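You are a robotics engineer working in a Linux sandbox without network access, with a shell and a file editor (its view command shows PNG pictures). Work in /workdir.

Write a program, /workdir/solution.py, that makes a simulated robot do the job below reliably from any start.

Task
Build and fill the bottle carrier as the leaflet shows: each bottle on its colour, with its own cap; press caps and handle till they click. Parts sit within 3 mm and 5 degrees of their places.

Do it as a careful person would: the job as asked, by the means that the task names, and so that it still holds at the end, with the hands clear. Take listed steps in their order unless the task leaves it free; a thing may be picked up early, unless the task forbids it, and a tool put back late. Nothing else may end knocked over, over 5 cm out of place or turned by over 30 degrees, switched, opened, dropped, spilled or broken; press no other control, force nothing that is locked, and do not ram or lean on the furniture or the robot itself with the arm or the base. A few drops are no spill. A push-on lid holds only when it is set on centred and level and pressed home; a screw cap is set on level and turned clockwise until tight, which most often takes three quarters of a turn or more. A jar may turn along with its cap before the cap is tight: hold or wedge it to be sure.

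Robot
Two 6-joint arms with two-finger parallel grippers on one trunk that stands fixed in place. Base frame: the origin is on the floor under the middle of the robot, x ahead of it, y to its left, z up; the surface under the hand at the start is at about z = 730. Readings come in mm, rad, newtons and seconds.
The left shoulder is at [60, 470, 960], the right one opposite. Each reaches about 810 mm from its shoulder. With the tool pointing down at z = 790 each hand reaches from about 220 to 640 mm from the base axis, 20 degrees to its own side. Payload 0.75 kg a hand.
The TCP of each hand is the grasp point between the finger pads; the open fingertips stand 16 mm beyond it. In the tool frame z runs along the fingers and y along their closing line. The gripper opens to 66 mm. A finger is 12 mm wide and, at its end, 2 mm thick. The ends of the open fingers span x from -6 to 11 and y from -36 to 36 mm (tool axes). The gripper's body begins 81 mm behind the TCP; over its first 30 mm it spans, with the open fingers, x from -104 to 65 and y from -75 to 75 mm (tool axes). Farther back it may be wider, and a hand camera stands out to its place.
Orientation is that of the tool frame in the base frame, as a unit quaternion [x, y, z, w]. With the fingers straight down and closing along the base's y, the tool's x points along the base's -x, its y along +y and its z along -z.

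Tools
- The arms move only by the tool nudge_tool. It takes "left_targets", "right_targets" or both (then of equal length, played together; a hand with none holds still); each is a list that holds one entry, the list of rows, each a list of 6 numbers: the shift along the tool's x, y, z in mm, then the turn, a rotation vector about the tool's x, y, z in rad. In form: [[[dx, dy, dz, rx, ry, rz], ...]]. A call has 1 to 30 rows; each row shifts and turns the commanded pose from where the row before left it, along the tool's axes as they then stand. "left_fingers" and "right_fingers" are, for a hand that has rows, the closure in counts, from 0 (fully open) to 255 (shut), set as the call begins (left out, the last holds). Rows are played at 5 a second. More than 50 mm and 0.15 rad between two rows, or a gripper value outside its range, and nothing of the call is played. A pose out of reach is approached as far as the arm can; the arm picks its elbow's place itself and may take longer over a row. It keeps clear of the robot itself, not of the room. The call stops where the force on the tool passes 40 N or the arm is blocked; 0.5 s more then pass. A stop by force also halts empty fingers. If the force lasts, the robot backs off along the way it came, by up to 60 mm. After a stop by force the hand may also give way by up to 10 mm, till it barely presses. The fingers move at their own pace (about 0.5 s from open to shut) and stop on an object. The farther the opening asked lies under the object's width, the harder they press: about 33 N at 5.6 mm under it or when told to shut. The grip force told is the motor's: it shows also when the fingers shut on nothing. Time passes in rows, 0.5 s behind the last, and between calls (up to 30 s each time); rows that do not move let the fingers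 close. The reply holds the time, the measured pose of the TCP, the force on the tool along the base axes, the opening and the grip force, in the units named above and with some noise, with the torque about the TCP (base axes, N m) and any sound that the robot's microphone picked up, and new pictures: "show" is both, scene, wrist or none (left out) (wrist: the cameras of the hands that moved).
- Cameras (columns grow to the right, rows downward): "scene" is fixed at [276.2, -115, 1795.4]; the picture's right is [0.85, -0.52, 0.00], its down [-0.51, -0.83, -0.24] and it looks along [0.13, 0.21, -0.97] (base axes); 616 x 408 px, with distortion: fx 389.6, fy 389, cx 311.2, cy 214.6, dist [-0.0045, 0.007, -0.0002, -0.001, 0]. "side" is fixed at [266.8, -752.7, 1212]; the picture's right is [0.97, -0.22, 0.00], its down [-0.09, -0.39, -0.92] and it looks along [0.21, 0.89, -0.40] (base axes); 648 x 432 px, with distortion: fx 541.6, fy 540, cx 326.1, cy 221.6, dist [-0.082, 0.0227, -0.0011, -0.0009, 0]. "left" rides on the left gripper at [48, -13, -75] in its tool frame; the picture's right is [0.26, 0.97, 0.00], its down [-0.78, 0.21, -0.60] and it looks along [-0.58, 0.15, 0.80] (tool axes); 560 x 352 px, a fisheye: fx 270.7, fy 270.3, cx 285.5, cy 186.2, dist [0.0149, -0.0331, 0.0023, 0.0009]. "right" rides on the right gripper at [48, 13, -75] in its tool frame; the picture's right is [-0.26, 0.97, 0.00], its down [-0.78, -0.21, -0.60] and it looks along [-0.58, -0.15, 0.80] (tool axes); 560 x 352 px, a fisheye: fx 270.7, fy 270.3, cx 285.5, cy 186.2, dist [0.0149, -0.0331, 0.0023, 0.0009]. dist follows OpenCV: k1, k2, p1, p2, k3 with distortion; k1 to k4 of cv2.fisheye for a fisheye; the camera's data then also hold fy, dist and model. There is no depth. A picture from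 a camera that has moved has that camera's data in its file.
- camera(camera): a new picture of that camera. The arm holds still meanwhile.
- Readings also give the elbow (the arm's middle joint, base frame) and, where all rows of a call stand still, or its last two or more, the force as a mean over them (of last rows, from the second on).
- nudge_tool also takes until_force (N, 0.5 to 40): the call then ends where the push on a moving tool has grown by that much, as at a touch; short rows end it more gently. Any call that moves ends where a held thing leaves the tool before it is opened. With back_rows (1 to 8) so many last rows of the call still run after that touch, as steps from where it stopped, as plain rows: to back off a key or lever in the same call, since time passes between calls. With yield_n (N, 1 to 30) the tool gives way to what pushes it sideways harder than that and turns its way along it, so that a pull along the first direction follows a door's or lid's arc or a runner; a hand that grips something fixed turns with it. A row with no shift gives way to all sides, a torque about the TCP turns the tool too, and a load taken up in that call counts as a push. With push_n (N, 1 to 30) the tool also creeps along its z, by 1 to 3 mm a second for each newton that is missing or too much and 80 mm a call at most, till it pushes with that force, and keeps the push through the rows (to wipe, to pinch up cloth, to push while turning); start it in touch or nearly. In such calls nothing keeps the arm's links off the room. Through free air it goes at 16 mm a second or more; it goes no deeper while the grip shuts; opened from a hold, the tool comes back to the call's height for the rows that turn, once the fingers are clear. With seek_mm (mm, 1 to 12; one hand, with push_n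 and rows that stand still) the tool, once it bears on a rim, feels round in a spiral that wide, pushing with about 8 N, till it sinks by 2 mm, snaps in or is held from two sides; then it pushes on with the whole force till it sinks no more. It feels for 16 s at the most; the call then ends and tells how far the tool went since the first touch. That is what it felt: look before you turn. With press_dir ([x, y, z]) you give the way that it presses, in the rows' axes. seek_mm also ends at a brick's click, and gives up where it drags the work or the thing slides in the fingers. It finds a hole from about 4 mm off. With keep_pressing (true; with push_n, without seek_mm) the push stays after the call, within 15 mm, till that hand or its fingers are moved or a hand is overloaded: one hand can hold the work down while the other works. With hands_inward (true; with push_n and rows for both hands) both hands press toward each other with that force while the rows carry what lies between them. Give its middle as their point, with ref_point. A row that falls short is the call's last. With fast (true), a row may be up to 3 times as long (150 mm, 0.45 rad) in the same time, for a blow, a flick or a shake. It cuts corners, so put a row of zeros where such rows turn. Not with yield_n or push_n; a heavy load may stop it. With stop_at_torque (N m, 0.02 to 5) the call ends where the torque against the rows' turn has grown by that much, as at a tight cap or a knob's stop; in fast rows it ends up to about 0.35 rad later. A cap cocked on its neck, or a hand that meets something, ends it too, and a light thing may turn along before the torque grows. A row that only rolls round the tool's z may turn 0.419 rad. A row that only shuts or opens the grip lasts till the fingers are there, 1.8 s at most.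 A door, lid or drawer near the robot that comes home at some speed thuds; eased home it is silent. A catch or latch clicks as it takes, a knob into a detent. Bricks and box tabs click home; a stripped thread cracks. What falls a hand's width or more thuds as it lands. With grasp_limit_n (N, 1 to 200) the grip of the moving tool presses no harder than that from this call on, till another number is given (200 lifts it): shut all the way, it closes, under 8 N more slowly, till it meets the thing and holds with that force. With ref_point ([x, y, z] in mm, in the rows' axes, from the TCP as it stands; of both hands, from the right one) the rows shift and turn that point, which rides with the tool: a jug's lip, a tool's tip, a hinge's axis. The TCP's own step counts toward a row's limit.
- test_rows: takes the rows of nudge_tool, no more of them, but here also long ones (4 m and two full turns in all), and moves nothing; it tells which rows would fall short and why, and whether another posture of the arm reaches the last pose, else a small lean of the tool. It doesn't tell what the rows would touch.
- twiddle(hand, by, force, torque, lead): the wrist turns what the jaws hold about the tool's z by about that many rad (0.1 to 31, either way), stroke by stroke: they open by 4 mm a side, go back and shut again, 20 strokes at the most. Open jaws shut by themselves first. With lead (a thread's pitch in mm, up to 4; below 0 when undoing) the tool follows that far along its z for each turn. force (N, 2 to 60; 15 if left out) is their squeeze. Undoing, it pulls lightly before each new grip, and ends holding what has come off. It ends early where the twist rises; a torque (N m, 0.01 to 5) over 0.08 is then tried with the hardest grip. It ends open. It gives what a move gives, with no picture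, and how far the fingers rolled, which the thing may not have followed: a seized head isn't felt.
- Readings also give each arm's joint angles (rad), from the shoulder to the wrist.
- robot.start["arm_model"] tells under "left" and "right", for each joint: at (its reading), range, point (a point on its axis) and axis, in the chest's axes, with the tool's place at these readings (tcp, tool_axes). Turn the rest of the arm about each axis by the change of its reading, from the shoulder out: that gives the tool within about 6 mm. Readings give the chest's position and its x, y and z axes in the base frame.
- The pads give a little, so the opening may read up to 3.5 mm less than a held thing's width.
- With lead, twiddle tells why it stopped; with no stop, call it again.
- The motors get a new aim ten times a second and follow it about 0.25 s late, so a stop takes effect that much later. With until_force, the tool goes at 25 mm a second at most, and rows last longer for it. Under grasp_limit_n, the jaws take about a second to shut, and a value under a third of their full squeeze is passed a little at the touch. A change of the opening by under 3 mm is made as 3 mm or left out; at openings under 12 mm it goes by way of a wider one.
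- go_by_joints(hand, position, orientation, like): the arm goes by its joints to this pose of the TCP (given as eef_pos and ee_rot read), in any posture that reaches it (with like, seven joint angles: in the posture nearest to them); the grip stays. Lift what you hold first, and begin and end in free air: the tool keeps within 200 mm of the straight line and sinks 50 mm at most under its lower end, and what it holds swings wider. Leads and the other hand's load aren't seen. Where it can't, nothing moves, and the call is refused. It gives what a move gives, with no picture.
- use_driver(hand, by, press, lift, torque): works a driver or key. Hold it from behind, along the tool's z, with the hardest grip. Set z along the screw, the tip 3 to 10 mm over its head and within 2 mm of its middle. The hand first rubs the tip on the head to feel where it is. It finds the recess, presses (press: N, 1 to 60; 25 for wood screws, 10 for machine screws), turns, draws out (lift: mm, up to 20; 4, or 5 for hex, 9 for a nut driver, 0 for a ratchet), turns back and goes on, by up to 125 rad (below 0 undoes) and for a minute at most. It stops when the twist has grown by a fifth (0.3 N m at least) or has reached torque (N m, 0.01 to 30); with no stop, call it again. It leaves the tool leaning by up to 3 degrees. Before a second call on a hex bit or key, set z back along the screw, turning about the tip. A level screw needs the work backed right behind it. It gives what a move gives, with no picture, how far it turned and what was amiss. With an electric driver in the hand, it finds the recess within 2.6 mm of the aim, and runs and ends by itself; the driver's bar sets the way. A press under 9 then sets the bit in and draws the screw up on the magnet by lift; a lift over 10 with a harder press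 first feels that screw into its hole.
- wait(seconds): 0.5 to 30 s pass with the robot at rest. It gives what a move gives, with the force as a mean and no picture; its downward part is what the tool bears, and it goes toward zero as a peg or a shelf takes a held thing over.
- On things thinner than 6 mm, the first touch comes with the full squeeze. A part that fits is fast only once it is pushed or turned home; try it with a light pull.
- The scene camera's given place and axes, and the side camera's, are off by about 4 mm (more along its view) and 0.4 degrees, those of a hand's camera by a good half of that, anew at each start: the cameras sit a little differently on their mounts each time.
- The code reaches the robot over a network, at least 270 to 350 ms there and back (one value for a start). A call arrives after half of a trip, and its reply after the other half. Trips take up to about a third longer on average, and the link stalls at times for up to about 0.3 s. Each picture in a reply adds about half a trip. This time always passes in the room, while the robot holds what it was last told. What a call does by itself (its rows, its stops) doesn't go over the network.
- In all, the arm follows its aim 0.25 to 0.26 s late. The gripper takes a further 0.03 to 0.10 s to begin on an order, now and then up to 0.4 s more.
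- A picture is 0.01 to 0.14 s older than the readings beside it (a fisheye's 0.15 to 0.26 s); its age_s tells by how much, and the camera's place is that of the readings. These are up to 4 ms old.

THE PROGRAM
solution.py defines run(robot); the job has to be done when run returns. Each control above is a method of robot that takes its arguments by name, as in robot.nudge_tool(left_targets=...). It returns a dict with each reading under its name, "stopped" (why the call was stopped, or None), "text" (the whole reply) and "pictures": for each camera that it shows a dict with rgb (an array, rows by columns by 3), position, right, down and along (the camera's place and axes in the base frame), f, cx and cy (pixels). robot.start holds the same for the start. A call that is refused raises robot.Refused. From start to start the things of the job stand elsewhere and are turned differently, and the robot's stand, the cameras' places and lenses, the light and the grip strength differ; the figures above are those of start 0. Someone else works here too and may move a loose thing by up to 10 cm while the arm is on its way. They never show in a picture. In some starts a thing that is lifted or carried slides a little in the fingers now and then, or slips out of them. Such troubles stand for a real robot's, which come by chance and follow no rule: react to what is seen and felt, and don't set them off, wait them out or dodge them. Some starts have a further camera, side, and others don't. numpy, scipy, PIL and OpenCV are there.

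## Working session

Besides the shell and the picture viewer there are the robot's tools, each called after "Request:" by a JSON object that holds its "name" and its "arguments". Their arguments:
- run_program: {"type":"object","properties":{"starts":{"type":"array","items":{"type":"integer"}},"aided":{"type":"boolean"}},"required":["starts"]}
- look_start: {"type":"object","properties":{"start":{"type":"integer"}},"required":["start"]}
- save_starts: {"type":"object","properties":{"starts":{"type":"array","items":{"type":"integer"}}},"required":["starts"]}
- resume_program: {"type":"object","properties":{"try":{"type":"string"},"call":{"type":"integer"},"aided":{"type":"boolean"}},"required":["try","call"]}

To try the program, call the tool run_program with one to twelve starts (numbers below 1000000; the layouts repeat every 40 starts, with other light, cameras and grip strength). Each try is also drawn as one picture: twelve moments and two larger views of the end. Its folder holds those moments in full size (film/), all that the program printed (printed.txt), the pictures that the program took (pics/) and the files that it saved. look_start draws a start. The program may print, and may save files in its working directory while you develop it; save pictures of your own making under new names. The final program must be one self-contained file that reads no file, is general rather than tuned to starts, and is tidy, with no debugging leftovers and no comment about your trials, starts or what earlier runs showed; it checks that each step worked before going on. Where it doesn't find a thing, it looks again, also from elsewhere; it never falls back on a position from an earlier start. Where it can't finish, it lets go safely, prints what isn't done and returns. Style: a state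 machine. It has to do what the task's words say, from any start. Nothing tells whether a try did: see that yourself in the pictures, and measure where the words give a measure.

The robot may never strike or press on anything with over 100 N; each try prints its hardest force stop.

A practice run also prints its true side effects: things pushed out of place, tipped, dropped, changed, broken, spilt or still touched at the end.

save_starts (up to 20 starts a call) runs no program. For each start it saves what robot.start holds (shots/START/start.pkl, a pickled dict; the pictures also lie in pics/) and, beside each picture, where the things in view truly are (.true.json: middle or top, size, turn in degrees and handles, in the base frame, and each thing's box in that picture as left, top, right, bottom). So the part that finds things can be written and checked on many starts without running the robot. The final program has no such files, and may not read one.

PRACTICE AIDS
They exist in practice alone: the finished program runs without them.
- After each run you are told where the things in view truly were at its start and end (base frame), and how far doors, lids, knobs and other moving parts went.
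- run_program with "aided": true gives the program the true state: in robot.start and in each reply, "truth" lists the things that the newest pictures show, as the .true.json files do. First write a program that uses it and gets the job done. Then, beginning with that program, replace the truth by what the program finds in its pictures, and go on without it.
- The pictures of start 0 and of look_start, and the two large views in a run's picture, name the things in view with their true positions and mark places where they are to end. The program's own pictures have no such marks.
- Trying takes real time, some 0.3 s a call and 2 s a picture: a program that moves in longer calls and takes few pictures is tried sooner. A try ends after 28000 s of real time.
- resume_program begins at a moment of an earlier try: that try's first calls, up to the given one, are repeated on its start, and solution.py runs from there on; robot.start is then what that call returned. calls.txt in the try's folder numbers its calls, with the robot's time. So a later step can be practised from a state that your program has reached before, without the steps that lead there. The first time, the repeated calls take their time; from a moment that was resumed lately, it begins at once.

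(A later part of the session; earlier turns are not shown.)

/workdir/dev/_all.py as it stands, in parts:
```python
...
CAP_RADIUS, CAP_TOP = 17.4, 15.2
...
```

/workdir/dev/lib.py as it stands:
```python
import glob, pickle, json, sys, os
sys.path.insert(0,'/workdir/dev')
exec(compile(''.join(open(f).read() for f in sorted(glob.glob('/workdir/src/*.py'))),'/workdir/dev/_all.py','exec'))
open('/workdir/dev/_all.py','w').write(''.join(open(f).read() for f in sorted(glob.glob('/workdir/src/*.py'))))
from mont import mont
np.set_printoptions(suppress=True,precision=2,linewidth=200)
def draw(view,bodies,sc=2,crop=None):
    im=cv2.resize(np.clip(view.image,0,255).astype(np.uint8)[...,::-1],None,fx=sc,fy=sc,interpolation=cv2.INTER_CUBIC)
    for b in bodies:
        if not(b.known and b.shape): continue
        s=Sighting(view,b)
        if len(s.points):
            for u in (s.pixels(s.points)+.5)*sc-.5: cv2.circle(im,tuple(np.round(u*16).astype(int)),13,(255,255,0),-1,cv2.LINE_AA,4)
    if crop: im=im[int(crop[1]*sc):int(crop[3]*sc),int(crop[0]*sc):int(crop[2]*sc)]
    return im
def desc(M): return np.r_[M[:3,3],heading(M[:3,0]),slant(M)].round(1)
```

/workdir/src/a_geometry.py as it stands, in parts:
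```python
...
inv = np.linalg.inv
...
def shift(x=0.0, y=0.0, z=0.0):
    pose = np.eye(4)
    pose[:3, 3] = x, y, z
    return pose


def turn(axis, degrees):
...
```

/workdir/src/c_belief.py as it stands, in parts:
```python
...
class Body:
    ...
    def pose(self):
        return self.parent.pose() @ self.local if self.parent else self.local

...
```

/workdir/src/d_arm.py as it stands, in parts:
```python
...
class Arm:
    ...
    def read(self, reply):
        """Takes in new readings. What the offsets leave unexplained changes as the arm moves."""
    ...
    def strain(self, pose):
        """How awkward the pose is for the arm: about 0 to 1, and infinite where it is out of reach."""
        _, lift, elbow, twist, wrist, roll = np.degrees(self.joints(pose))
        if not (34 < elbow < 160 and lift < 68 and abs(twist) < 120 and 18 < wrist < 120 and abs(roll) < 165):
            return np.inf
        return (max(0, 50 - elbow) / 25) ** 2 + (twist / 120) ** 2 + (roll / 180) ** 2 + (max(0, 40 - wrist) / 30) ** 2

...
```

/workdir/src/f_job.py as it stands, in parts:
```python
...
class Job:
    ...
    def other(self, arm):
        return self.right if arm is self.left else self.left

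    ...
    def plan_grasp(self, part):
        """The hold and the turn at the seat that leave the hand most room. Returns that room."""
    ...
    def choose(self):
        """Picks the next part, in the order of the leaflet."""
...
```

```bash
cd /workdir; cat src/e_parts.py src/f_job.py
```

```text
# ---------------------------------------------------------------------------------------------------- parts

class Part(Body):
    """A thing to be put in. Its seat is a pose on its home, and the other poses here are relative to the seat."""

    turns = (0,)
    grip_force = 200
    clicks = False
    lift = 40.0
    ranges = (190, 250, 310)
    slack = (2.0, 2.0, 2.0)
    shake = spread(1.5, 1.5, 2, 1)

    def __init__(self, belief, name, shape, arm, home, seat):
        super().__init__(belief, name, shape)
        self.arm, self.home, self.seat = arm, home, seat
        self.hold = self.goal = None
        self.done = self.clicked = False
        self.attempts = 0

    def place(self):
        return self.home.pose() @ self.goal

    def error(self):
        """The part's pose relative to its seat, in the nearest of the turns that look alike."""
        error = inv(self.home.pose() @ self.seat) @ self.pose()
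        return error @ turn("z", min(self.turns, key=lambda angle: abs(wrap(heading(error[:3, 0]) + angle))))

    def seated(self):
        error = self.error()
        return bool((abs(error[:3, 3]) < self.slack).all() and gap(error, np.eye(4))[1] < 4)


class Board(Part):
    """A divider or the plate. One lower corner goes in first and draws the carrier into line for the other."""

    turns = (0, 180)
    opening = 28.0

    def __init__(self, belief, name, shape, arm, home, seat, rim, holds):
        super().__init__(belief, name, shape, arm, home, seat)
        self.rim, self.holds = rim - seat[2, 3], holds
        self.half, self.width, self.top = shape.skin.max(0) * [1, 2, 1]

    def leaning(self, offset, height, drop):
        """The board with its leading corner at this height, shifted that way and so much below the other."""
        lean = turn("y", np.degrees(np.arcsin(drop / 2 / self.half)))
        return shift(self.half + offset, 0, height) @ lean @ shift(-self.half)

    def looks(self):
        return [self.leaning(-2, self.top + 12, 7), self.leaning(-2, self.rim + 5, 7)]

    def way_in(self):
        rim = self.rim
        return [self.leaning(*step) for step in ((-2, rim + 2, 7), (-2, rim - 4, 7), (2, rim - 4, 7),
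                                                 (1.6, rim - 6, 3), (1.4, rim - 9, 0), (1, rim - 16, 0),
                                                 (0.6, rim / 3, 0), (0.6, 0.5, 0))]


class Plate(Board):
    """The plate finds its slot by sliding down the wall."""

    turns = (0,)

    def looks(self):
        return [shift(y=-4) @ self.leaning(-2, WALL_TOP + 12, 7), shift(y=-2.5) @ self.leaning(-2, self.rim + 5, 7)]

    def way_in(self):
        return [shift(y=1.5) @ pose for pose in super().way_in()]


class Round(Part):
    turns = tuple(range(0, 360, 15))
    shake = spread(1.5, 1.5, 2)

    def error(self):
        error = inv(self.home.pose() @ self.seat) @ self.pose()
        return error @ turn("z", -heading(error[:3, 0]))


class Bottle(Round):
    opening, width = 62.0, 50.0
    lift = 110.0
    holds = [fingertips((0, 0, height), 0, tilt) for height in (59, 67) for tilt in (0, 8, 14, 18, 22, 26, 30)]

    def __init__(self, belief, colour, arm, carrier):
        super().__init__(belief, colour + " bottle", bottle_shape(colour), arm, carrier, shift(*DOTS[colour], FLOOR))

    def seated(self):
        return super().seated() and norm(self.error()[:2, 3]) < 2.2

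    def looks(self):
        return [shift(z=75), shift(z=25)]

    def way_in(self):
        return [shift(z=4), shift(z=-0.5)]


class Cap(Round):
    opening, width = 52.0, 2 * CAP_RADIUS
    clicks = True
    top = CAP_TOP
    holds = [fingertips((0, 0, 3.5 + tilt / 10), 0, tilt) for tilt in (0, 6, 12, 18, 24, 30)]

    def __init__(self, belief, colour, arm, bottle):
        super().__init__(belief, colour + " cap", cap_shape(colour), arm, bottle, shift(z=94.5))

    def looks(self):
        return [shift(*(-28 * self.hold[:2, 0]), 45), shift(z=18)]

    def way_in(self):
        return [shift(z=z) for z in (13, 8, 5, 2.5, 0)]


class Handle(Part):
    turns = (0, 180)
    opening, width = 50.0, 18.2
    clicks = True
    lift = 45.0
    top = HANDLE_HEIGHT + 9
    shake = spread(1.5, 1.5, 1.5, 1)
    holds = [shift(z=HANDLE_HEIGHT) @ turn("x", side * tilt) @ pointing((0, 0, 3), 0)
             for tilt in (0, 12, 20, 26, 32, 38) for side in (-1, 1)]

    def __init__(self, belief, arm, carrier):
        super().__init__(belief, "handle", handle_shape(), arm, carrier, shift(z=20))

    def looks(self):
        return [shift(z=60), shift(z=38)]

    def way_in(self):
        return [shift(z=z) for z in (33, 27, 22, 16, 10, 5, 0)]


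# ---------------------------------------------------------------------------------------------------- the job

WORK_PLACE = np.array([305.0, 10.0])
STIR = spread(2.0, 0.0, 0.0, 1.0)
SLIDE = np.array([1.5, 0.5, 1.5, *np.radians([1.5, 3, 1])])


def grid(x, y, step, heights, yaws=(0,)):
    """Upright poses all over a patch of the table."""
    cells = np.array(list(product(np.arange(*x, step), np.arange(*y, step), heights)))
    poses = np.repeat([turn("z", yaw) for yaw in yaws], len(cells), 0)
    poses[:, :3, 3] = np.tile(cells, (len(yaws), 1))
    return poses


class Job:
    """The state machine. Each state is a method that returns the name of the next."""

    def __init__(self, robot):
        self.robot = robot
        self.belief = belief = Belief()
        self.left, self.right = self.arms = [Arm(robot, belief, name) for name in ("left", "right")]
        self.scene = Body(belief, "scene", local=camera_pose(robot.start["pictures"]["scene"]),
                          doubt=spread(4, 8, 0.4, 0.4))
        self.room = Body(belief, "room", room_shape(), local=np.eye(4))
        self.carrier = carrier = Body(belief, "carrier", carrier_shape())
        self.kit = Body(belief, "blue tray", kit_shape())
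        self.tray = Body(belief, "white tray", tray_shape((-128, 128), (-116.5, 116.5)))
        end_on = [fingertips((x, 0, 38), 180, tilt) for x, tilt in ((62, 48), (66, 52), (68, 58), (10, 0), (10, 15))]
        off_middle = [fingertips((22, 0, 38), yaw, tilt) for tilt in (0, 10, 20, 30) for yaw in (180, 0)]
        on_top = [fingertips((0, 0, 44), yaw, tilt) for tilt in (0, 10, 20, 30) for yaw in (180, 0)]
        self.boards = [Board(belief, "long divider", board_shape(186, 5, 60, (-32, 32), (53, 31)), self.right,
                             carrier, shift(z=FLOOR), WALL_TOP, end_on)]
        self.boards += [Board(belief, "short divider", board_shape(126, 5, 60, (0,), (5, 29)), self.right, carrier,
                              shift(x, 0, FLOOR) @ turn("z", 90), WALL_TOP, off_middle) for x in (-32, 32)]
        self.boards += [Plate(belief, "name plate", board_shape(50, 4, 58), self.right, carrier,
                              shift(0, -74.5, 9.5), 37.0, on_top)]
        self.bottles = [Bottle(belief, colour, self.left, carrier) for colour in COLOURS]
        self.caps = [Cap(belief, colour, self.left, bottle) for colour, bottle in zip(COLOURS, self.bottles)]
        self.handle = Handle(belief, self.right, carrier)
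        self.steps = [self.boards[:1], self.boards[1:3], self.boards[3:], self.bottles, self.caps, [self.handle]]
        self.parts = [part for step in self.steps for part in step]
        self.part = None
        self.draws = 0
        self.state = "wake"

    def run(self):
        while self.state:
            self.step()

    def step(self):
        try:
            self.state = getattr(self, self.state)()
        except Setback as setback:
            print(f"{self.state}: {setback}")
            self.state = "stop"

    def other(self, arm):
        return self.right if arm is self.left else self.left

    # ------------------------------------------------------------------------------------------ seeing

    def look(self, *arms, skip=()):
        """Takes pictures, and fits the nearest things in them to keep the arms calibrated."""
        views = [arm.view() for arm in arms]
        for view in views:
            eye = view.camera.pose()[:3, 3]
            near = [body for body in (self.carrier, *self.parts)
                    if body.known and body not in skip and self.belief.exposure(body, view) > 0.3]
            near.sort(key=lambda body: norm(apply(body.pose(), body.shape.skin) - eye, axis=1).min())
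            for body in near[:4]:
                self.belief.observe(body, [view], 0.7)
        return views

    def track(self, body, views, doubt, axes=None, scales=(1, 3, 8)):
        """Fits the body near its believed pose, allowing it more and more of a move. None if it is out of view."""
        before, best = self.belief.save(), (0.55, None)
        for number, scale in enumerate(scales):
            body.loosen(scale * doubt, axes)
            quality = self.belief.observe(body, views)
            if quality is not None and quality - 0.06 * number > best[0]:
                best = quality - 0.06 * number, self.belief.save()
            self.belief.restore(before)
            if quality is None or best[0] > 0.8:
                break
        self.belief.restore(best[1] or before)
        return True if best[1] else None if quality is None else False

    def floor_at(self, point):
        """The height of the tray's floor or the table under a point."""
        for tray in (self.kit, self.tray):
            if tray.known and tray.shape.distance(apply(inv(tray.pose()), [(*point[:2], TABLE + 3)]))[0] < 0:
                return TABLE + TRAY_FLOOR
        return TABLE

    def search(self, body, view, poses, least=0.75):
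        """Looks for the body all over a picture."""
        before, best = self.belief.save(), (least, None)
        body.local = None
        cleared = self.belief.save()
        for pose in self.belief.candidates(body, view, poses, 3):
            round_part = isinstance(body, Round)
            if round_part and self.tray.known:
                pose = upright(pose, self.floor_at(pose[:3, 3]))
            self.belief.discover(body, view, pose, spread(60, 0.3, 0.05, 0 if round_part else 20))
            quality = self.belief.observe(body, [view], least) or 0
            if quality > best[0] and self.belief.exposure(body, view) > (0.55 if body is not self.carrier else 0.4):
                if not round_part or self.belief.clearance([(body.shape, np.eye(4))], [body.pose()],
                                                           (body, self.tray, self.room))[0] > -4:
                    best = quality, self.belief.save()
            self.belief.restore(cleared)
        self.belief.restore(best[1] or before)
        return best[1] is not None

    def take_stock(self, view):
        """Refines what is known with this picture and looks in it for what is not, or is not where it was."""
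        def missing(body):
            if not body.known:
                return True
            shown = self.belief.exposure(body, view)
            return shown > 0.3 and not self.track(body, [view], STIR / 8, scales=(1, 12)) and shown > 0.55

        if missing(self.carrier):
            self.search(self.carrier, view, grid((220, 720), (-220, 300), 10, [TABLE], range(0, 360, 10)))
        if not self.kit.known and self.search(self.kit, view, grid((380, 720), (-460, -40), 10, [TABLE],
                                                                   range(-130, -45, 5)), 0.8):
            places = (0, 0), (-45, -55), (-45, -110), (78, -85), (0, 54.5)
            for part, place in zip((*self.boards, self.handle), places):
                doubt = spread(1, 0.3, 1, 0.7) + ([0, 0, 0, 0.03, -0.01, 0] if part is self.handle else np.zeros(6))
                part.reset(self.kit, shift(*place, TRAY_FLOOR), doubt)
        for part in (*self.boards, self.handle):
            missing(part)
        for bottle in sorted(self.bottles, key=lambda bottle: not bottle.known):
            if missing(bottle):
                self.search(bottle, view, grid((220, 740), (60, 640), 6, [TABLE + TRAY_FLOOR]), 0.7)
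        if not self.tray.known and all(bottle.known for bottle in self.bottles):
            places = np.array([bottle.pose()[:3, 3] for bottle in self.bottles])
            self.tray.reset(None, shift(np.sort(places[:, 0])[-2] - 93, np.median(places[:, 1]), TABLE),
                            spread(9, 0, 0, 3))
            if self.belief.exposure(self.tray, view) < 0.4 or (self.belief.observe(self.tray, [view], 0.75) or 0) < 0.75:
                self.tray.local = None
        for cap in self.caps:
            if self.tray.known and missing(cap):
                self.search(cap, view, grid((200, 720), (0, 640), 4, [TABLE + 3]))

    def circle_carrier(self, arm, distance):
        """Lets the arm see the carrier in several postures, which settles the offsets of its joints."""
        self.other(arm).park()
        target = self.carrier.pose()[:3, 3] + [0, 0, 20]
        ahead = heading(target - arm.shoulder)
        for swing, elevation in ((0, 50), (55, 65), (-55, 65)):
            if arm.watch(target, ahead + swing, elevation, distance):
                view = arm.view()
                arm.linkage.doubt_more()
                self.belief.observe(arm.hand, [view])
                self.track(self.carrier, [view], STIR / 4, scales=(1, 10, 30))

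    # ------------------------------------------------------------------------------------------ states

    def wake(self):
        """Learns where each camera sits on its hand, from the fingers in its picture."""
        for arm in self.arms:
            arm.anchor()
            arm.move(arm.raised(arm.pose(), 1000))
            arm.park()
            arm.fingers(Arm.OPEN)
            self.belief.observe(arm.hand, [arm.view()])
        return "orient"

    def orient(self):
        """Finds the carrier and calibrates both arms on it."""
        stations = [(self.left, (500, 50), -35, 65, 380), (self.left, (560, 150), -20, 60, 330),
                    (self.right, (500, -30), 45, 65, 350), (self.right, (380, 50), 60, 70, 350)]
        for arm, target, yaw, elevation, distance in stations:
            if arm is self.right:
                self.left.park()
            if arm.watch(np.array([*target, TABLE + 20]), yaw, elevation, distance) and self.search(
                    self.carrier, arm.view(), grid((220, 720), (-220, 300), 10, [TABLE], range(0, 360, 10))):
                self.circle_carrier(arm, 300)
                self.circle_carrier(self.other(arm), 300)
                return "survey"
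        raise Setback("the carrier is not to be found")

    def survey(self):
        """Finds both trays and all parts."""
        kit = [(490, -240, 25, 78, 420), (500, -220, 0, 65, 350), (480, -320, 0, 75, 400), (520, -140, 30, 65, 380)]
        tray = [(540, 330, 0, 70, 400), (480, 270, -25, 70, 400), (380, 330, 0, 88, 400), (380, 200, -50, 80, 380),
                (420, 480, 20, 80, 350), (600, 330, -30, 55, 280), (280, 330, -60, 80, 350), (600, 240, 10, 55, 300)]
        for arm, stations, things in ((self.right, kit, [self.kit]), (self.left, tray, self.bottles + self.caps)):
            self.other(arm).park()
            for number, (x, y, yaw, elevation, distance) in enumerate(stations):
                if number < 2 or not all(thing.known for thing in things):
                    if arm.watch(np.array([x, y, TABLE + 20]), yaw, elevation, distance):
                        self.take_stock(arm.view())
        return "draw"

    def plan_drag(self):
        """Poses along which the carrier slides, clear of the other things, to where both arms reach it."""
        cells = np.stack(np.meshgrid(np.arange(100, 900, 4.0), np.arange(-400, 500, 4.0)), -1)
        points = np.c_[cells.reshape(-1, 2), np.full(cells.size // 2, TABLE + 10)]
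        taken = np.zeros(len(points), bool)
        for body in self.belief.solids((self.carrier, *self.left.limbs, *self.right.limbs)):
            taken |= body.shape.distance(apply(inv(body.pose()), points)) < 3
        free = (~taken).reshape(cells.shape[:2]).astype(np.uint8)
        room = 4 * (cv2.distanceTransform(free, cv2.DIST_L2, 5) - cv2.distanceTransform(1 - free, cv2.DIST_L2, 5))
        outline = np.array([complex(x, y) for x, y, _ in field((-102, 102), (-72, 72), 0, (9, 7))]
                           + [120, -120, -28 - 81j, 28 - 81j])
        pose = self.carrier.pose()
        start = np.array([*pose[:2, 3], heading(pose[:3, 0])])
        blend = np.array([np.interp(np.linspace(0, 3, 37), range(4), corner) for corner in np.eye(4)]).T
        best = np.inf, None
        for goal_yaw in start[2] + wrap(np.array([-90, 90]) - start[2]):
            mean = np.linspace(start, [*WORK_PLACE, goal_yaw], 4)
            width = np.array([(0, 0, 0), (50, 50, 30), (50, 50, 30), (12, 25, 2)], float)
            for _ in range(14):
                draws = mean + width * self.belief.random.standard_normal((400, 4, 3))
                paths = blend @ draws
                feet = paths[..., :1] + 1j * paths[..., 1:2] + np.exp(1j * np.radians(paths[..., 2:])) * outline
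                gaps = sample(room, (np.stack([feet.real, feet.imag], -1).reshape(400, -1, 2) - cells[0, 0]) / 4)
                crowding = np.maximum(0, 24 - gaps.reshape(feet.shape).min(2)) ** 2
                cost = (norm(np.diff(draws, axis=1) * [1, 1, 1.5], axis=2).sum(1) + 4 * crowding.mean(1)
                        + crowding.max(1) + 2 * crowding[:, -1]
                        + (((draws[:, -1] - [*WORK_PLACE, goal_yaw]) / [1.5, 2.5, 0.3]) ** 2).sum(1))
                elite = draws[np.argsort(cost)[:25]]
                mean, width = elite.mean(0), 0.7 * elite.std(0) + 0.4 * width
                if cost.min() < best[0]:
                    best = cost.min(), paths[cost.argmin()]
        return [shift(x, y, TABLE) @ turn("z", yaw) for x, y, yaw in best[1]]

    def draw(self):
        """Draws the carrier in by one of its walls, in as many goes as the arms need."""
        carrier, path = self.carrier, self.plan_drag()
        distance, angle = gap(carrier.pose(), path[-1])
        if distance < 18 and angle < 8:
            return "calibrate"
        self.draws += 1
        if self.draws > 6:
            raise Setback("the carrier cannot be drawn in")
        spots = [(x, y * (WALL_Y + WALL / 2), 0) for x in (-64, 64) for y in (-1, 1)]
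        spots += [(x * (WALL_X + WALL / 2), y, 90) for x in (-1, 1) for y in (-36, 36)]
        options = []
        for arm, (x, y, yaw), flip, tilt in product(self.arms, spots, (0, 180), (0, 15, 28, 40, 50)):
            hold = fingertips((x, y, WALL_TOP - 20), yaw + flip, tilt)
            if np.isfinite(arm.strain(path[0] @ hold) + arm.strain(shift(z=50) @ path[0] @ hold)):
                strains, rolls = [], [arm.joints(path[0] @ hold)[5]]
                for pose in path:
                    rolls.append(arm.joints(pose @ hold)[5])
                    if not np.isfinite(strain := arm.strain(pose @ hold)) or abs(rolls[-1] - rolls[-2]) > 1:
                        break
                    strains.append(strain)
                options.append((len(strains) - tilt / 25 - max(strains), len(strains), arm, hold))
        best = 0, 0, None, None
        for merit, count, arm, hold in sorted(options, key=lambda option: -option[0]):
            if merit > best[0]:
                poses = [pose @ hold for pose in path[:count]]
                tight = np.flatnonzero(arm.room(poses, 40, (carrier, *self.other(arm).limbs)) < 12)
                free = tight[0] if len(tight) else count
                if merit - count + free > best[0]:
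                    best = merit - count + free, free, arm, hold
        _, count, arm, hold = best
        if count < 3:
            raise Setback("no wall of the carrier is within reach")
        self.other(arm).park()
        arm.fingers(40)
        if not self.close_in(arm, carrier, hold, STIR):
            arm.back_off(60)
            self.find_carrier(arm)
            return "draw"
        if gap(carrier.pose(), path[0])[0] > 12:
            arm.back_off(60)
            return "draw"
        arm.fingers(0)
        if arm.width > WALL - 4:
            carrier.attach(arm.hand)
            for stretch in np.array_split(np.arange(1, count), -(-count // 13)):
                arm.move(*[shift(z=1) @ path[i] @ inv(carrier.local) for i in stretch], step=20, free=False)
            carrier.attach(None)
        carrier.reset(None, upright(carrier.pose(), TABLE), spread(5, 0.1, 0.05, 3))
        arm.fingers(30)
        arm.back_off(70)
        arm.fingers(Arm.OPEN)
        self.find_carrier(arm)
        return "draw"

    def find_carrier(self, first):
        for arm in (first, self.other(first)):
            target = self.carrier.pose()[:3, 3]
            self.other(arm).park()
            if arm.watch(target, heading(target - arm.shoulder), 62, 260):
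                view = arm.view()
                if self.track(self.carrier, [view], STIR) or self.search(
                        self.carrier, view, grid((220, 720), (-220, 300), 10, [TABLE], range(0, 360, 10))):
                    return
        raise Setback("the carrier is not to be found")

    def calibrate(self):
        for arm in self.arms:
            self.circle_carrier(arm, 210)
        return "choose"

    def close_in(self, arm, body, hold, doubt):
        """Brings the open fingers round the body, looking on the way. False if it is not where it was."""
        for distance in (75, 22):
            grasp = body.pose() @ hold
            stop = shift(*(distance * unit(np.array([0, 0, 1.0]) - grasp[:3, 2]))) @ grasp
            if distance == 75:
                arm.travel(arm.raised(stop, 0))
            else:
                arm.move(stop)
            if not self.track(body, self.look(arm, skip=[body]), doubt) or gap(body.pose() @ hold, grasp)[0] > 15:
                return False
        arm.settle(body.pose() @ hold, 1.2)
        return True

    def plan_grasp(self, part):
        """The hold and the turn at the seat that leave the hand most room. Returns that room."""
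        arm, skip = part.arm, (part, *self.other(part.arm).limbs)

        def best(poses):
            strains = np.array([max(arm.strain(pose), arm.strain(shift(z=part.lift) @ pose)) for pose in poses])
            rooms = np.full(len(poses), -np.inf)
            within = np.flatnonzero(np.isfinite(strains))
            if len(within):
                rooms[within] = arm.room([poses[i] for i in within], part.opening, skip)
            choice = np.argmax(np.minimum(rooms, 7) - 3 * np.minimum(strains, 9))
            return rooms[choice], turn("z", part.turns[choice])

        found = -np.inf
        for hold in part.holds:
            room, spin = best([part.pose() @ turn("z", angle) @ hold for angle in part.turns])
            if room > found:
                there, respin = best([part.home.pose() @ part.seat @ turn("z", angle) @ hold for angle in part.turns])
                if min(room, there) > found:
                    found, part.hold, part.goal = min(room, there), spin @ hold, part.seat @ respin @ inv(spin)
            if found > 2.5:
                break
        return found

    def choose(self):
        """Picks the next part, in the order of the leaflet."""
        waiting = next((step for step in ([part for part in step if not part.done] for step in self.steps) if step), [])
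        if not waiting:
            return "stop"
        shoulder = waiting[0].arm.shoulder
        if isinstance(waiting[0], Bottle):
            waiting.sort(key=lambda part: -norm(part.pose()[:3, 3] - shoulder))
        rooms = {}
        for part in waiting:
            rooms[part] = self.plan_grasp(part)
            if rooms[part] > 2.5:
                break
        self.part = max(rooms, key=rooms.get)
        if rooms[self.part] < 0:
            raise Setback(f"no room to take the {self.part.name}")
        return "grasp"

    def take_post(self, part):
        """Sends the other arm to watch the part's seat from the side, clear of the arm that works there."""
        worker, watcher = part.arm, self.other(part.arm)
        stops = [self.tool_at(part, pose) for pose in (*part.looks(), np.eye(4))]
        target = apply(part.place() @ part.looks()[-1], part.shape.skin.mean(0))
        posts = [watcher.facing(target, *way) for way in product(range(-180, 180, 20), (22, 36, 50), part.ranges)]
        posts = [watcher.pose()] + [post for post in posts if watcher.strain(post) < 1.5]
        rooms = watcher.room(posts, Arm.OPEN)
        for stop in (shift(z=70) @ stops[0], *stops):
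            with worker.imagine(stop):
                rooms = np.minimum(rooms, watcher.room(posts, Arm.OPEN))
        merits = np.full(len(posts), -np.inf)
        with worker.imagine(stops[-2]):
            for i in np.flatnonzero(rooms > 30):
                with watcher.imagine(posts[i]):
                    sights = [target - arm.camera.pose()[:3, 3] for arm in self.arms]
                    merits[i] = (2 * self.belief.exposure(part, watcher.eye) + norm(np.cross(*unit(np.array(sights))))
                                 + self.belief.exposure(part.home, watcher.eye) + 0.4 * (i == 0)
                                 - norm(target - watcher.camera.pose()[:3, 3]) / 250 - watcher.strain(posts[i]) / 4)
        if not np.isfinite(merits.max()):
            watcher.park()
        elif merits.argmax():
            watcher.fingers(Arm.OPEN)
            watcher.travel(posts[merits.argmax()])

    def grasp(self):
        part, arm = self.part, self.part.arm
        part.attempts += 1
        if part.attempts > 5:
            raise Setback(f"the {part.name} does not go in")
        grasp = part.pose() @ part.hold
        with arm.imagine(grasp):
            crowded = self.other(arm).room([self.other(arm).pose()])[0] < 25
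        if crowded or arm.side * self.other(arm).pose()[1, 3] > 0:
            self.other(arm).park()
        arm.fingers(part.opening)
        if not self.close_in(arm, part, part.hold, STIR * ([1, 1, 1, 1, 1, 0] if isinstance(part, Round) else 1)):
            raise Setback(f"the {part.name} has moved")
        arm.fingers(0, part.grip_force)
        if not part.width - 5 < arm.width < part.width + 3:
            raise Setback(f"the fingers missed the {part.name}")
        part.attach(arm.hand)
        part.loosen(part.shake / 2, arm.pads())
        arm.move(shift(z=part.lift) @ arm.pose(), step=20)
        return "carry"

    def tool_at(self, part, pose):
        """The pose of the hand that has the part at this pose relative to its seat."""
        return part.place() @ pose @ inv(part.local)

    def carry(self):
        """Takes the part to just over its seat, finding with both cameras how it sits in the fingers."""
        part, arm = self.part, self.part.arm
        self.take_post(part)
        for number, pose in enumerate(part.looks()):
            if number == 0:
                arm.travel(self.tool_at(part, pose))
            else:
                arm.move(self.tool_at(part, pose))
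            views = self.look(*self.arms, skip=[part, part.home])
            self.track(part.home, views, STIR / 4 * [1, 1, 0, 0, 0, part.home is self.carrier])
            if not self.track(part, views, SLIDE / (3 if number else 1), arm.pads()):
                raise Setback(f"the {part.name} is not seen in the fingers")
        return "insert"

    def insert(self):
        """Lowers the part in short steps, till it is down or bears on something."""
        part, arm = self.part, self.part.arm
        first, *way = part.way_in()
        arm.settle(self.tool_at(part, first), 0.8, part.local[:3, 3])
        for pose in way:
            aim = self.tool_at(part, pose)
            for force in (0, 4, 8):
                arm.move(aim, step=8, free=False, force=(0, 0, -force))
                if arm.pose()[2, 3] - aim[2, 3] < 2:
                    break
            else:
                arm.move(arm.pose(), free=False)
                break
        return "release"

    def release(self):
        part, arm = self.part, self.part.arm
        arm.fingers(min(part.opening, part.width + 12))
        part.attach(part.home)
        arm.back_off(60)
        views = self.look(*self.arms, skip=[part, self.carrier])
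        self.track(self.carrier, views, STIR / 2)
        self.track(part, views, part.shake)
        return "press" if part.clicks else "check"

    def press(self):
        """Presses on the middle of the part, harder and harder till it clicks."""
        part, arm = self.part, self.part.arm
        arm.fingers(40 if part is self.handle else 16)
        top = apply(part.pose(), (0, 0, part.top))
        yaws = heading(part.pose()[:3, 1]) + np.array([0, 180]) if part is self.handle else range(-180, 180, 15)
        options = [fingertips(top, yaw, tilt) for tilt in (0, 6, 12, 18) for yaw in yaws]
        aim = min(options, key=lambda pose: arm.strain(pose) + (180 - slant(pose)) / 10 + gap(pose, arm.pose())[1] / 200)
        arm.travel(shift(z=25) @ aim)
        arm.settle(shift(z=4) @ aim)
        clicks = arm.clicks
        for force in range(0, 34, 4):
            arm.move(shift(z=-1) @ aim, step=4, free=False, force=(0, 0, -force))
            aim[2, 3] = min(aim[2, 3], arm.pose()[2, 3])
            if arm.clicks > clicks:
                part.clicked = True
                break
        arm.move(shift(z=3) @ arm.pose(), step=4, free=False)
        arm.back_off(55)
        self.track(part, self.look(*self.arms, skip=[part]), part.shake)
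        return "check"

    def check(self):
        part = self.part
        part.done = True
        print(part.name, part.seated(), part.clicked, unscrew(part.error()) * [1, 1, 1, 57, 57, 57])
        return "choose"

    def stop(self):
        return None


def run(robot):
    Job(robot).run()
```

```bash
cd /workdir; cat dev/wrap.py dev/build.sh dev/fake.py dev/log.sh dev/ev.py dev/off.py
```

```text
# ======== practice wrapper (not part of the final program)
import pickle, sys, os, time, io, traceback
np.set_printoptions(suppress=True,precision=1,linewidth=200)
RESUME=None; UNTIL=None; EXP=None
#OPTIONS
class Proxy:
    def __init__(s,robot):
        s.r=robot; s.start=robot.start; s.Refused=robot.Refused; s.log=[('start',{},robot.start)]; s.n=0; s.t=0
    def __getattr__(s,name):
        def f(**k):
            s.n+=1
            try: r=getattr(s.r,name)(**k)
            except s.Refused as e: print('   REFUSED',name,e); s.log.append((name,k,e)); raise
            s.log.append((name,k,r)); s.t=r.get('time_s',s.t); s.last=r
            x=[l for l in r['text'].split('\n') if l and not l.startswith(('left_','right_','chest','time_s','left j','right j','stops so far'))] if name!='camera' else ''
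            if x: print('   TXT',s.n,x)
            return r
        return f
def _d(M): return np.r_[M[:3,3],heading(M[:3,0]),slant(M)]
def _e(M): return unscrew(M)*[1,1,1,57.3,57.3,57.3]
PX=None; VIEWS=[]
_obs=Belief.observe
def _observe(self,body,views,least=0.45):
    b=body.pose().copy(); q=_obs(self,body,views,least)
    if q is not None: print(f'      obs {body.name} {"+".join(v.tag for v in views)} q={q:.2f}{"" if q>=least else " REJ"}',_e(inv(b)@body.pose()) if q>=least else '')
    return q
Belief.observe=_observe
def _flush():
    os.makedirs('ov',exist_ok=True)
    while VIEWS:
        v=VIEWS.pop(); im=cv2.resize(np.clip(v.image,0,255).astype(np.uint8)[...,::-1],None,fx=1.5,fy=1.5,interpolation=cv2.INTER_CUBIC)
        for b in v.camera.belief.solids():
            if b.name in('room','forearm'): continue
            s=Sighting(v,b)
            if len(s.points):
                for u in (s.pixels(s.points)+.5)*1.5-.5: cv2.circle(im,tuple(np.round(u*16).astype(int)),11,(255,255,0),-1,cv2.LINE_AA,4)
        cv2.imwrite(f'ov/{v.tag}.jpg',im,[1,88])
_vi=View.__init__
def _vinit(self,p,c):
    _vi(self,p,c); self.tag=f'{PX.n:04d}{c.name[0]}'
    if OVERLAY and PX.n: VIEWS.append(self)
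View.__init__=_vinit
OVERLAY=globals().get('OVERLAY',True)
_pl=Arm.play
def _play(self,rows,**o):
    _flush(); _pl(self,rows,**o)
    if o: print(f'   {PX.n} {self.name[0]} fingers',o.get(self.name+'_fingers'),'w',self.width,'F',PX.last[self.name+'_gripper_force'])
Arm.play=_play
_mv=Arm.move
def _move(self,*poses,**k):
    _flush(); _mv(self,*poses,**k); P=self.pose(); T=poses[-1]
    print(f'   {PX.n} {self.name[0]} t{PX.t:.0f} to',T[:3,3],'err',apply(P,(0,0,17))-apply(T,(0,0,17)),f'{gap(P,T)[1]:.1f}d F',np.array(PX.last[self.name+'_force']),k.get('force',''),'' if k.get('free',True) else 'c')
Arm.move=_move
class _P(pickle.Pickler):
    def persistent_id(s,o):
        if isinstance(o,Proxy): return 'robot'
        if isinstance(o,type) and o.__name__ in globals() and globals()[o.__name__] is o: return 'class:'+o.__name__
class _U(pickle.Unpickler):
    def persistent_load(s,i): return PX if i=='robot' else globals()[i[6:]]
def _load(path):
    old,n=_U(open(path,'rb')).load(); job=Job(PX); PX.n=n
    m={id(a):b for a,b in zip(old.belief.bodies,job.belief.bodies)}; m.update({id(a):b for a,b in zip(old.arms,job.arms)})
    tr=lambda v: m.get(id(v),v)
    job.belief.cov=old.belief.cov; job.belief.random=old.belief.random
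    for a,b in [*zip(old.belief.bodies,job.belief.bodies),*zip(old.arms,job.arms),(old,job)]:
        for k,v in vars(a).items():
            if k in('belief','robot','seat','holds','rim','eye','limbs') or (k=='shape' and 'hand' not in a.name) or (a is old and isinstance(v,list) and k not in('log',)) : continue
            setattr(b,k,tr(v))
    return job
def run(robot):
    global PX
    real=sys.stdout; sys.stdout=open('out.txt','w',buffering=1); PX=Proxy(robot); t0=time.time(); job=None
    try:
        if RESUME:
            PX.start=pickle.load(open(os.path.dirname(RESUME)+'/start.pkl','rb')); job=_load(RESUME)
        else: job=Job(PX)
        os.makedirs('ck',exist_ok=True); pickle.dump(PX.start,open('ck/start.pkl','wb'))
        if EXP: EXP(job); job.state=None
        while job.state:
            _flush(); name=job.part.name if job.part else ''
            print(f'== {PX.n} {job.state} {name} t={PX.t:.0f} real={time.time()-t0:.0f} cpu={time.process_time():.0f}')
            if UNTIL and eval(UNTIL): break
            _P(open(f'ck/{PX.n:04d}_{job.state}.pkl','wb')).dump((job,PX.n))
            job.step()
        _flush()
    except Exception: traceback.print_exc(file=sys.stdout); traceback.print_exc(file=real)
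    finally:
        pickle.dump(PX.log,open('log.pkl','wb'))
        if job:
            for b in job.belief.solids(): print('END',b.name,_d(b.pose()))
            for a in job.arms: print('END',a.name,np.degrees(a.linkage.local),a.linkage.parent.local[:3,3]-a.shoulder)
        sys.stdout=real
#!/bin/bash
# usage: dev/build.sh ["python options line"]
cd /workdir; cat src/*.py > solution.py; python - "$1" <<'PY'
import sys
open('solution.py','a').write(open('dev/wrap.py').read().replace('#OPTIONS',sys.argv[1] if len(sys.argv)>1 else ''))
PY
python -c "import ast;ast.parse(open('/workdir/solution.py').read())"
"""Offline smoke test: kinematic robot with perfect truth, no pictures."""
from lib import *
import time
from geo import truth
def make(s):
    st=pickle.load(open(f'/workdir/shots/{s}/start.pkl','rb'))
    class Rb:
        start=st; Refused=KeyError
    job=Job(Rb); t=truth(s); g=lambda n:[x for x in t if n in x['name']]
    c=g('base')[0]; job.carrier.local=shift(*c['centre'][:2],730)@turn('z',c['yaw'])@shift(0,4.5)
    L=g('long')[0]; job.kit.local=shift(*L['centre'][:2],730)@turn('z',L['yaw'])
    for p,xy in zip((*job.boards,job.handle),((0,0),(-45,-55),(-45,-110),(78,-85),(0,54.5))): p.parent=job.kit; p.local=shift(*xy,6)
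    for b,cp,col in zip(job.bottles,job.caps,COLOURS):
        b.local=shift(*g(col+' juice bottle')[0]['centre'][:2],736); x=g(col+' juice cap')
        cp.local=shift(*x[0]['centre'][:2],x[0]['centre'][2]-8) if x else shift(300,400,730)
    d=job.bottles[1].local[:3,3]-job.bottles[3].local[:3,3]; job.tray.local=job.bottles[5].local@turn('z',heading(d)-90)@shift(-93,0,-6)
    for a in job.arms:
        def move(*poses,a=a,**k):
            for p in a.path(poses):
                if not np.isfinite(a.strain(p)): job.warn.append((job.state,job.part and job.part.name,a.name,np.degrees(a.joints(p)).round().tolist())); break
            a.linkage.angles=a.joints(poses[-1])
        def fingers(w,force=0,a=a):
            a.width=w if w else (job.part.width if job.part else WALL); a.hand.shape=gripper_shape(a.width); a.opening=w
        a.move=move; a.fingers=fingers; a.anchor=lambda:None; a.view=lambda a=a:a.eye
    job.belief.observe=lambda *a,**k:1.; job.take_stock=lambda v:None; job.search=lambda *a:True; job.warn=[]
    return job
if __name__=='__main__':
  for s in eval(sys.argv[1]):
    job=make(s); t=time.time(); out=[]; so=sys.stdout
    while job.state:
        st=job.state
        if st=='check': job.part.done=True; job.part.local=job.part.goal.copy(); job.state='choose'; continue
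        job.step()
        if st=='draw': out.append(str(desc(job.carrier.pose())[[0,1,3]].round()))
        if st=='choose' and job.state=='grasp': out.append(f"{job.part.name[:2]}{180-slant(job.part.hold):.0f}/{job.plan_grasp(job.part):.0f}")
    print(s,f'{time.time()-t:.0f}s',' '.join(out),job.warn[:3])
#!/bin/bash
# dev/log.sh run from_call to_call : compact log
awk -v a=$2 -v b=$3 '/^== /{n=$2} /^   [0-9]+ /{n=$1} (n>=a&&n<=b&&!/^END/){print}' /workdir/runs/$1/out.txt | sed 's/  */ /g; s/\[ /[/g; s/ \]/]/g; s/-0\. /0 /g; s/-0\.\]/0]/g; s/0\. /0 /g' | cut -c1-170
"""errors of END estimates against truth (aided runs)"""
from lib import *
import re
def truth_of(run,end=True):
    L=pickle.load(open(run+'/log.pkl','rb')); T={}
    for n,k,r in L:
        if isinstance(r,dict) and r.get('truth'):
            for t in r['truth']:
                key=t['name']
                if 'short' in key: continue
                T[key]=t
    return T
KEY={'carrier':'base','long divider':'long','name plate':'plate','handle':'handle'}
def err(name,d,T):
    k=KEY.get(name,name.replace(' ',' juice '))
    t=[t for n,t in T.items() if k in n]
    if not t: return None
    t=t[0]; c=np.array(t['centre'][:2])
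    if name=='carrier': c=apply(shift(*c)@turn('z',t['yaw']),(0,4.5,0))[:2]
    return d[:2]-c
if __name__=='__main__':
  for run in sys.argv[1:]:
    T=truth_of(run); out=[]
    for l in open(run+'/out.txt'):
        m=re.match(r'END (.*?) \[(.*?)\]',l)
        if m:
            e=err(m[1],np.array(m[2].split(),float),T)
            if e is not None: out.append(f"{''.join(w[:2] for w in m[1].split())}({e[0]:.0f},{e[1]:.0f})")
    print(run,' '.join(out))
"""offline helpers: job with truth, views of a run"""
from lib import *
from geo import truth
def load(run):
    L=pickle.load(open(run+'/log.pkl','rb'))
    class Rb: start=L[0][2]; Refused=KeyError
    job=Job(Rb); V=[]; last=L[0][2]
    for i,(n,k,r) in enumerate(L[1:],1):
        if n=='camera':
            if k['camera'] in('left','right'): V.append((i,k['camera'],last,r['pictures'][k['camera']]))
        elif isinstance(r,dict): last=r
    return job,V,L
def goto(job,v):
    i,cam,last,pic=v
    for a in job.arms: a.read(last)
    return View(pic,getattr(job,cam).camera)
def truths(run,L):
    s=int(run.rstrip('/').split('start')[-1]); T={}
    for t in truth(s%40): T[t['name']+(str(round(t['centre'][0])) if 'short' in t['name'] else '')]=t
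    for n,k,r in L:
        if isinstance(r,dict):
            for t in r.get('truth') or []:
                if 'short' not in t['name']: T.setdefault(t['name'],t)
    return list(T.values())
def true_poses(job,t):
    g=lambda n:[x for x in t if n in x['name']]; P={}
    c=g('base')[0]; P[job.carrier]=shift(*c['centre'][:2],730)@turn('z',c['yaw'])@shift(0,4.5)
    Lg=g('long')[0]; P[job.kit]=shift(*Lg['centre'][:2],730)@turn('z',Lg['yaw'])
    for p,xy in zip((*job.boards,job.handle),((0,0),(-45,-55),(-45,-110),(78,-85),(0,54.5))): P[p]=P[job.kit]@shift(*xy,6)
    for b,cp,col in zip(job.bottles,job.caps,COLOURS):
        x=g(col+' juice bottle')
        if x: P[b]=shift(*x[0]['centre'][:2],736)
        x=g(col+' juice cap')
        if x: P[cp]=shift(*x[0]['centre'][:2],x[0]['centre'][2]-8)
    return P
```

View /workdir/start0/pics/000_scene.png

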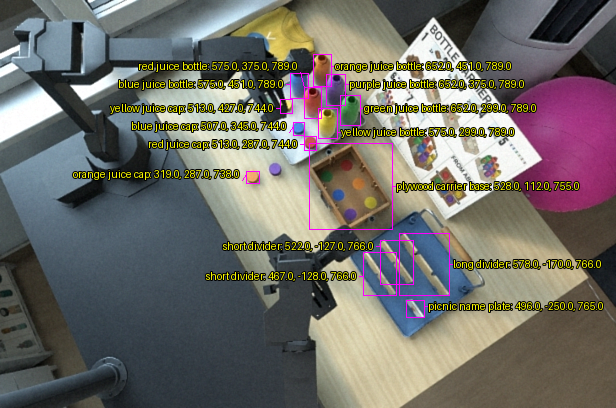

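```bash
cd /workdir; python - <<'E'
import re
s=open('src/f_job.py').read()
a=s.index('    def plan_grasp(self, part):'); b=s.index('    def choose(self):')
s=s[:a]+'''    def plan_grasp(self, part):
        """Chooses the hold and the turn at the seat that leave the hand room and strain the arm least. Returns
        that room."""
        arm, skip = part.arm, (part, *self.other(part.arm).limbs)

        def best(base, hold, lift):
            poses = [base @ turn("z", angle) @ hold for angle in part.turns]
            strains = np.array([max(arm.strain(pose), arm.strain(shift(z=lift) @ pose)) for pose in poses])
            rooms = np.full(len(poses), -np.inf)
            within = np.flatnonzero(np.isfinite(strains))
            if len(within):
                rooms[within] = arm.room([poses[i] for i in within], part.opening, skip)
            merits = np.minimum(rooms, 0.2 * np.minimum(rooms, 8) + 2.4) - 1.5 * strains
            choice = np.argmax(merits)
            return merits[choice], rooms[choice], turn("z", part.turns[choice])

        found = -np.inf, -np.inf
        for rank, hold in enumerate(part.holds):
            here, room, spin = best(part.pose(), hold, part.lift)
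            if here - 0.1 * rank > found[0]:
                there, space, respin = best(part.home.pose() @ part.seat, hold, part.entry)
                if min(here, there) - 0.1 * rank > found[0]:
                    found = min(here, there) - 0.1 * rank, min(room, space)
                    part.hold, part.goal = spin @ hold, part.seat @ respin @ inv(spin)
        return found[1]

'''+s[b:]
open('src/f_job.py','w').write(s)
s=open('src/e_parts.py').read()
s=s.replace("    lift = 40.0\n","    lift, entry = 40.0, 80.0\n").replace("    lift = 110.0\n","    lift, entry = 110.0, 80.0\n").replace("    lift = 45.0\n","    lift, entry = 45.0, 60.0\n")
s=s.replace("    top = CAP_TOP\n","    top, entry = CAP_TOP, 45.0\n")
open('src/e_parts.py','w').write(s)
E
cd dev; OMP_NUM_THREADS=1 python fake.py "[8,1,2,0]" 2>&1 | cut -c1-600
```

```text
8 24s [305.  10.  90.] [305.  10.  90.] lo48/2 sh0/10 sh10/10 na10/4 gr26/5 pu26/7 or26/6 ye8/8 re0/7 bl0/7 re0/4 or0/4 ye0/4 gr6/3 bl0/4 pu0/4 ha12/29 [('carry', 'short divider', 'left', [-64.0, 17.0, 117.0, 103.0, 11.0, -112.0]), ('carry', 'name plate', 'left', [-50.0, 12.0, 125.0, -112.0, 12.0, 122.0]), ('carry', 'red cap', 'left', [-68.0, 59.0, 24.0, -0.0, 97.0, 7.0])]
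1 23s [306.  10.  90.] [306.  10.  90.] lo48/2 sh10/10 sh10/10 na10/4 gr26/5 pu26/7 or26/6 ye8/8 re0/7 bl0/7 re0/4 or0/4 ye0/4 gr6/3 bl0/4 pu0/4 ha26/23 [('carry', 'short divider', 'left', [-64.0, 12.0, 114.0, 37.0, 15.0, -47.0]), ('carry', 'name plate', 'left', [-50.0, 12.0, 125.0, -113.0, 12.0, 123.0]), ('carry', 'red cap', 'left', [-68.0, 60.0, 22.0, -0.0, 98.0, 7.0])]
choose: no room to take the name plate
2 5s [286.  13. -91.] [286.  13. -91.] lo48/2 sh0/10 sh0/10 [('carry', 'short divider', 'left', [-54.0, 5.0, 120.0, -6.0, 17.0, 8.0])]
0 24s [305.  12. -90.] [305.  12. -90.] lo48/2 sh10/10 sh0/10 na0/4 gr26/7 pu26/6 or26/6 ye8/3 re0/7 bl0/7 re0/4 or0/4 ye6/5 gr0/3 bl0/4 pu0/4 ha32/21 [('carry', 'short divider', 'left', [-65.0, 3.0, 125.0, 39.0, 16.0, -51.0]), ('carry', 'blue bottle', 'right', [54.0, 29.0, 92.0, 45.0, 16.0, -53.0]), ('carry', 'yellow cap', 'left', [-62.0, 64.0, 15.0, 0.0, 95.0, -2.0])]
```

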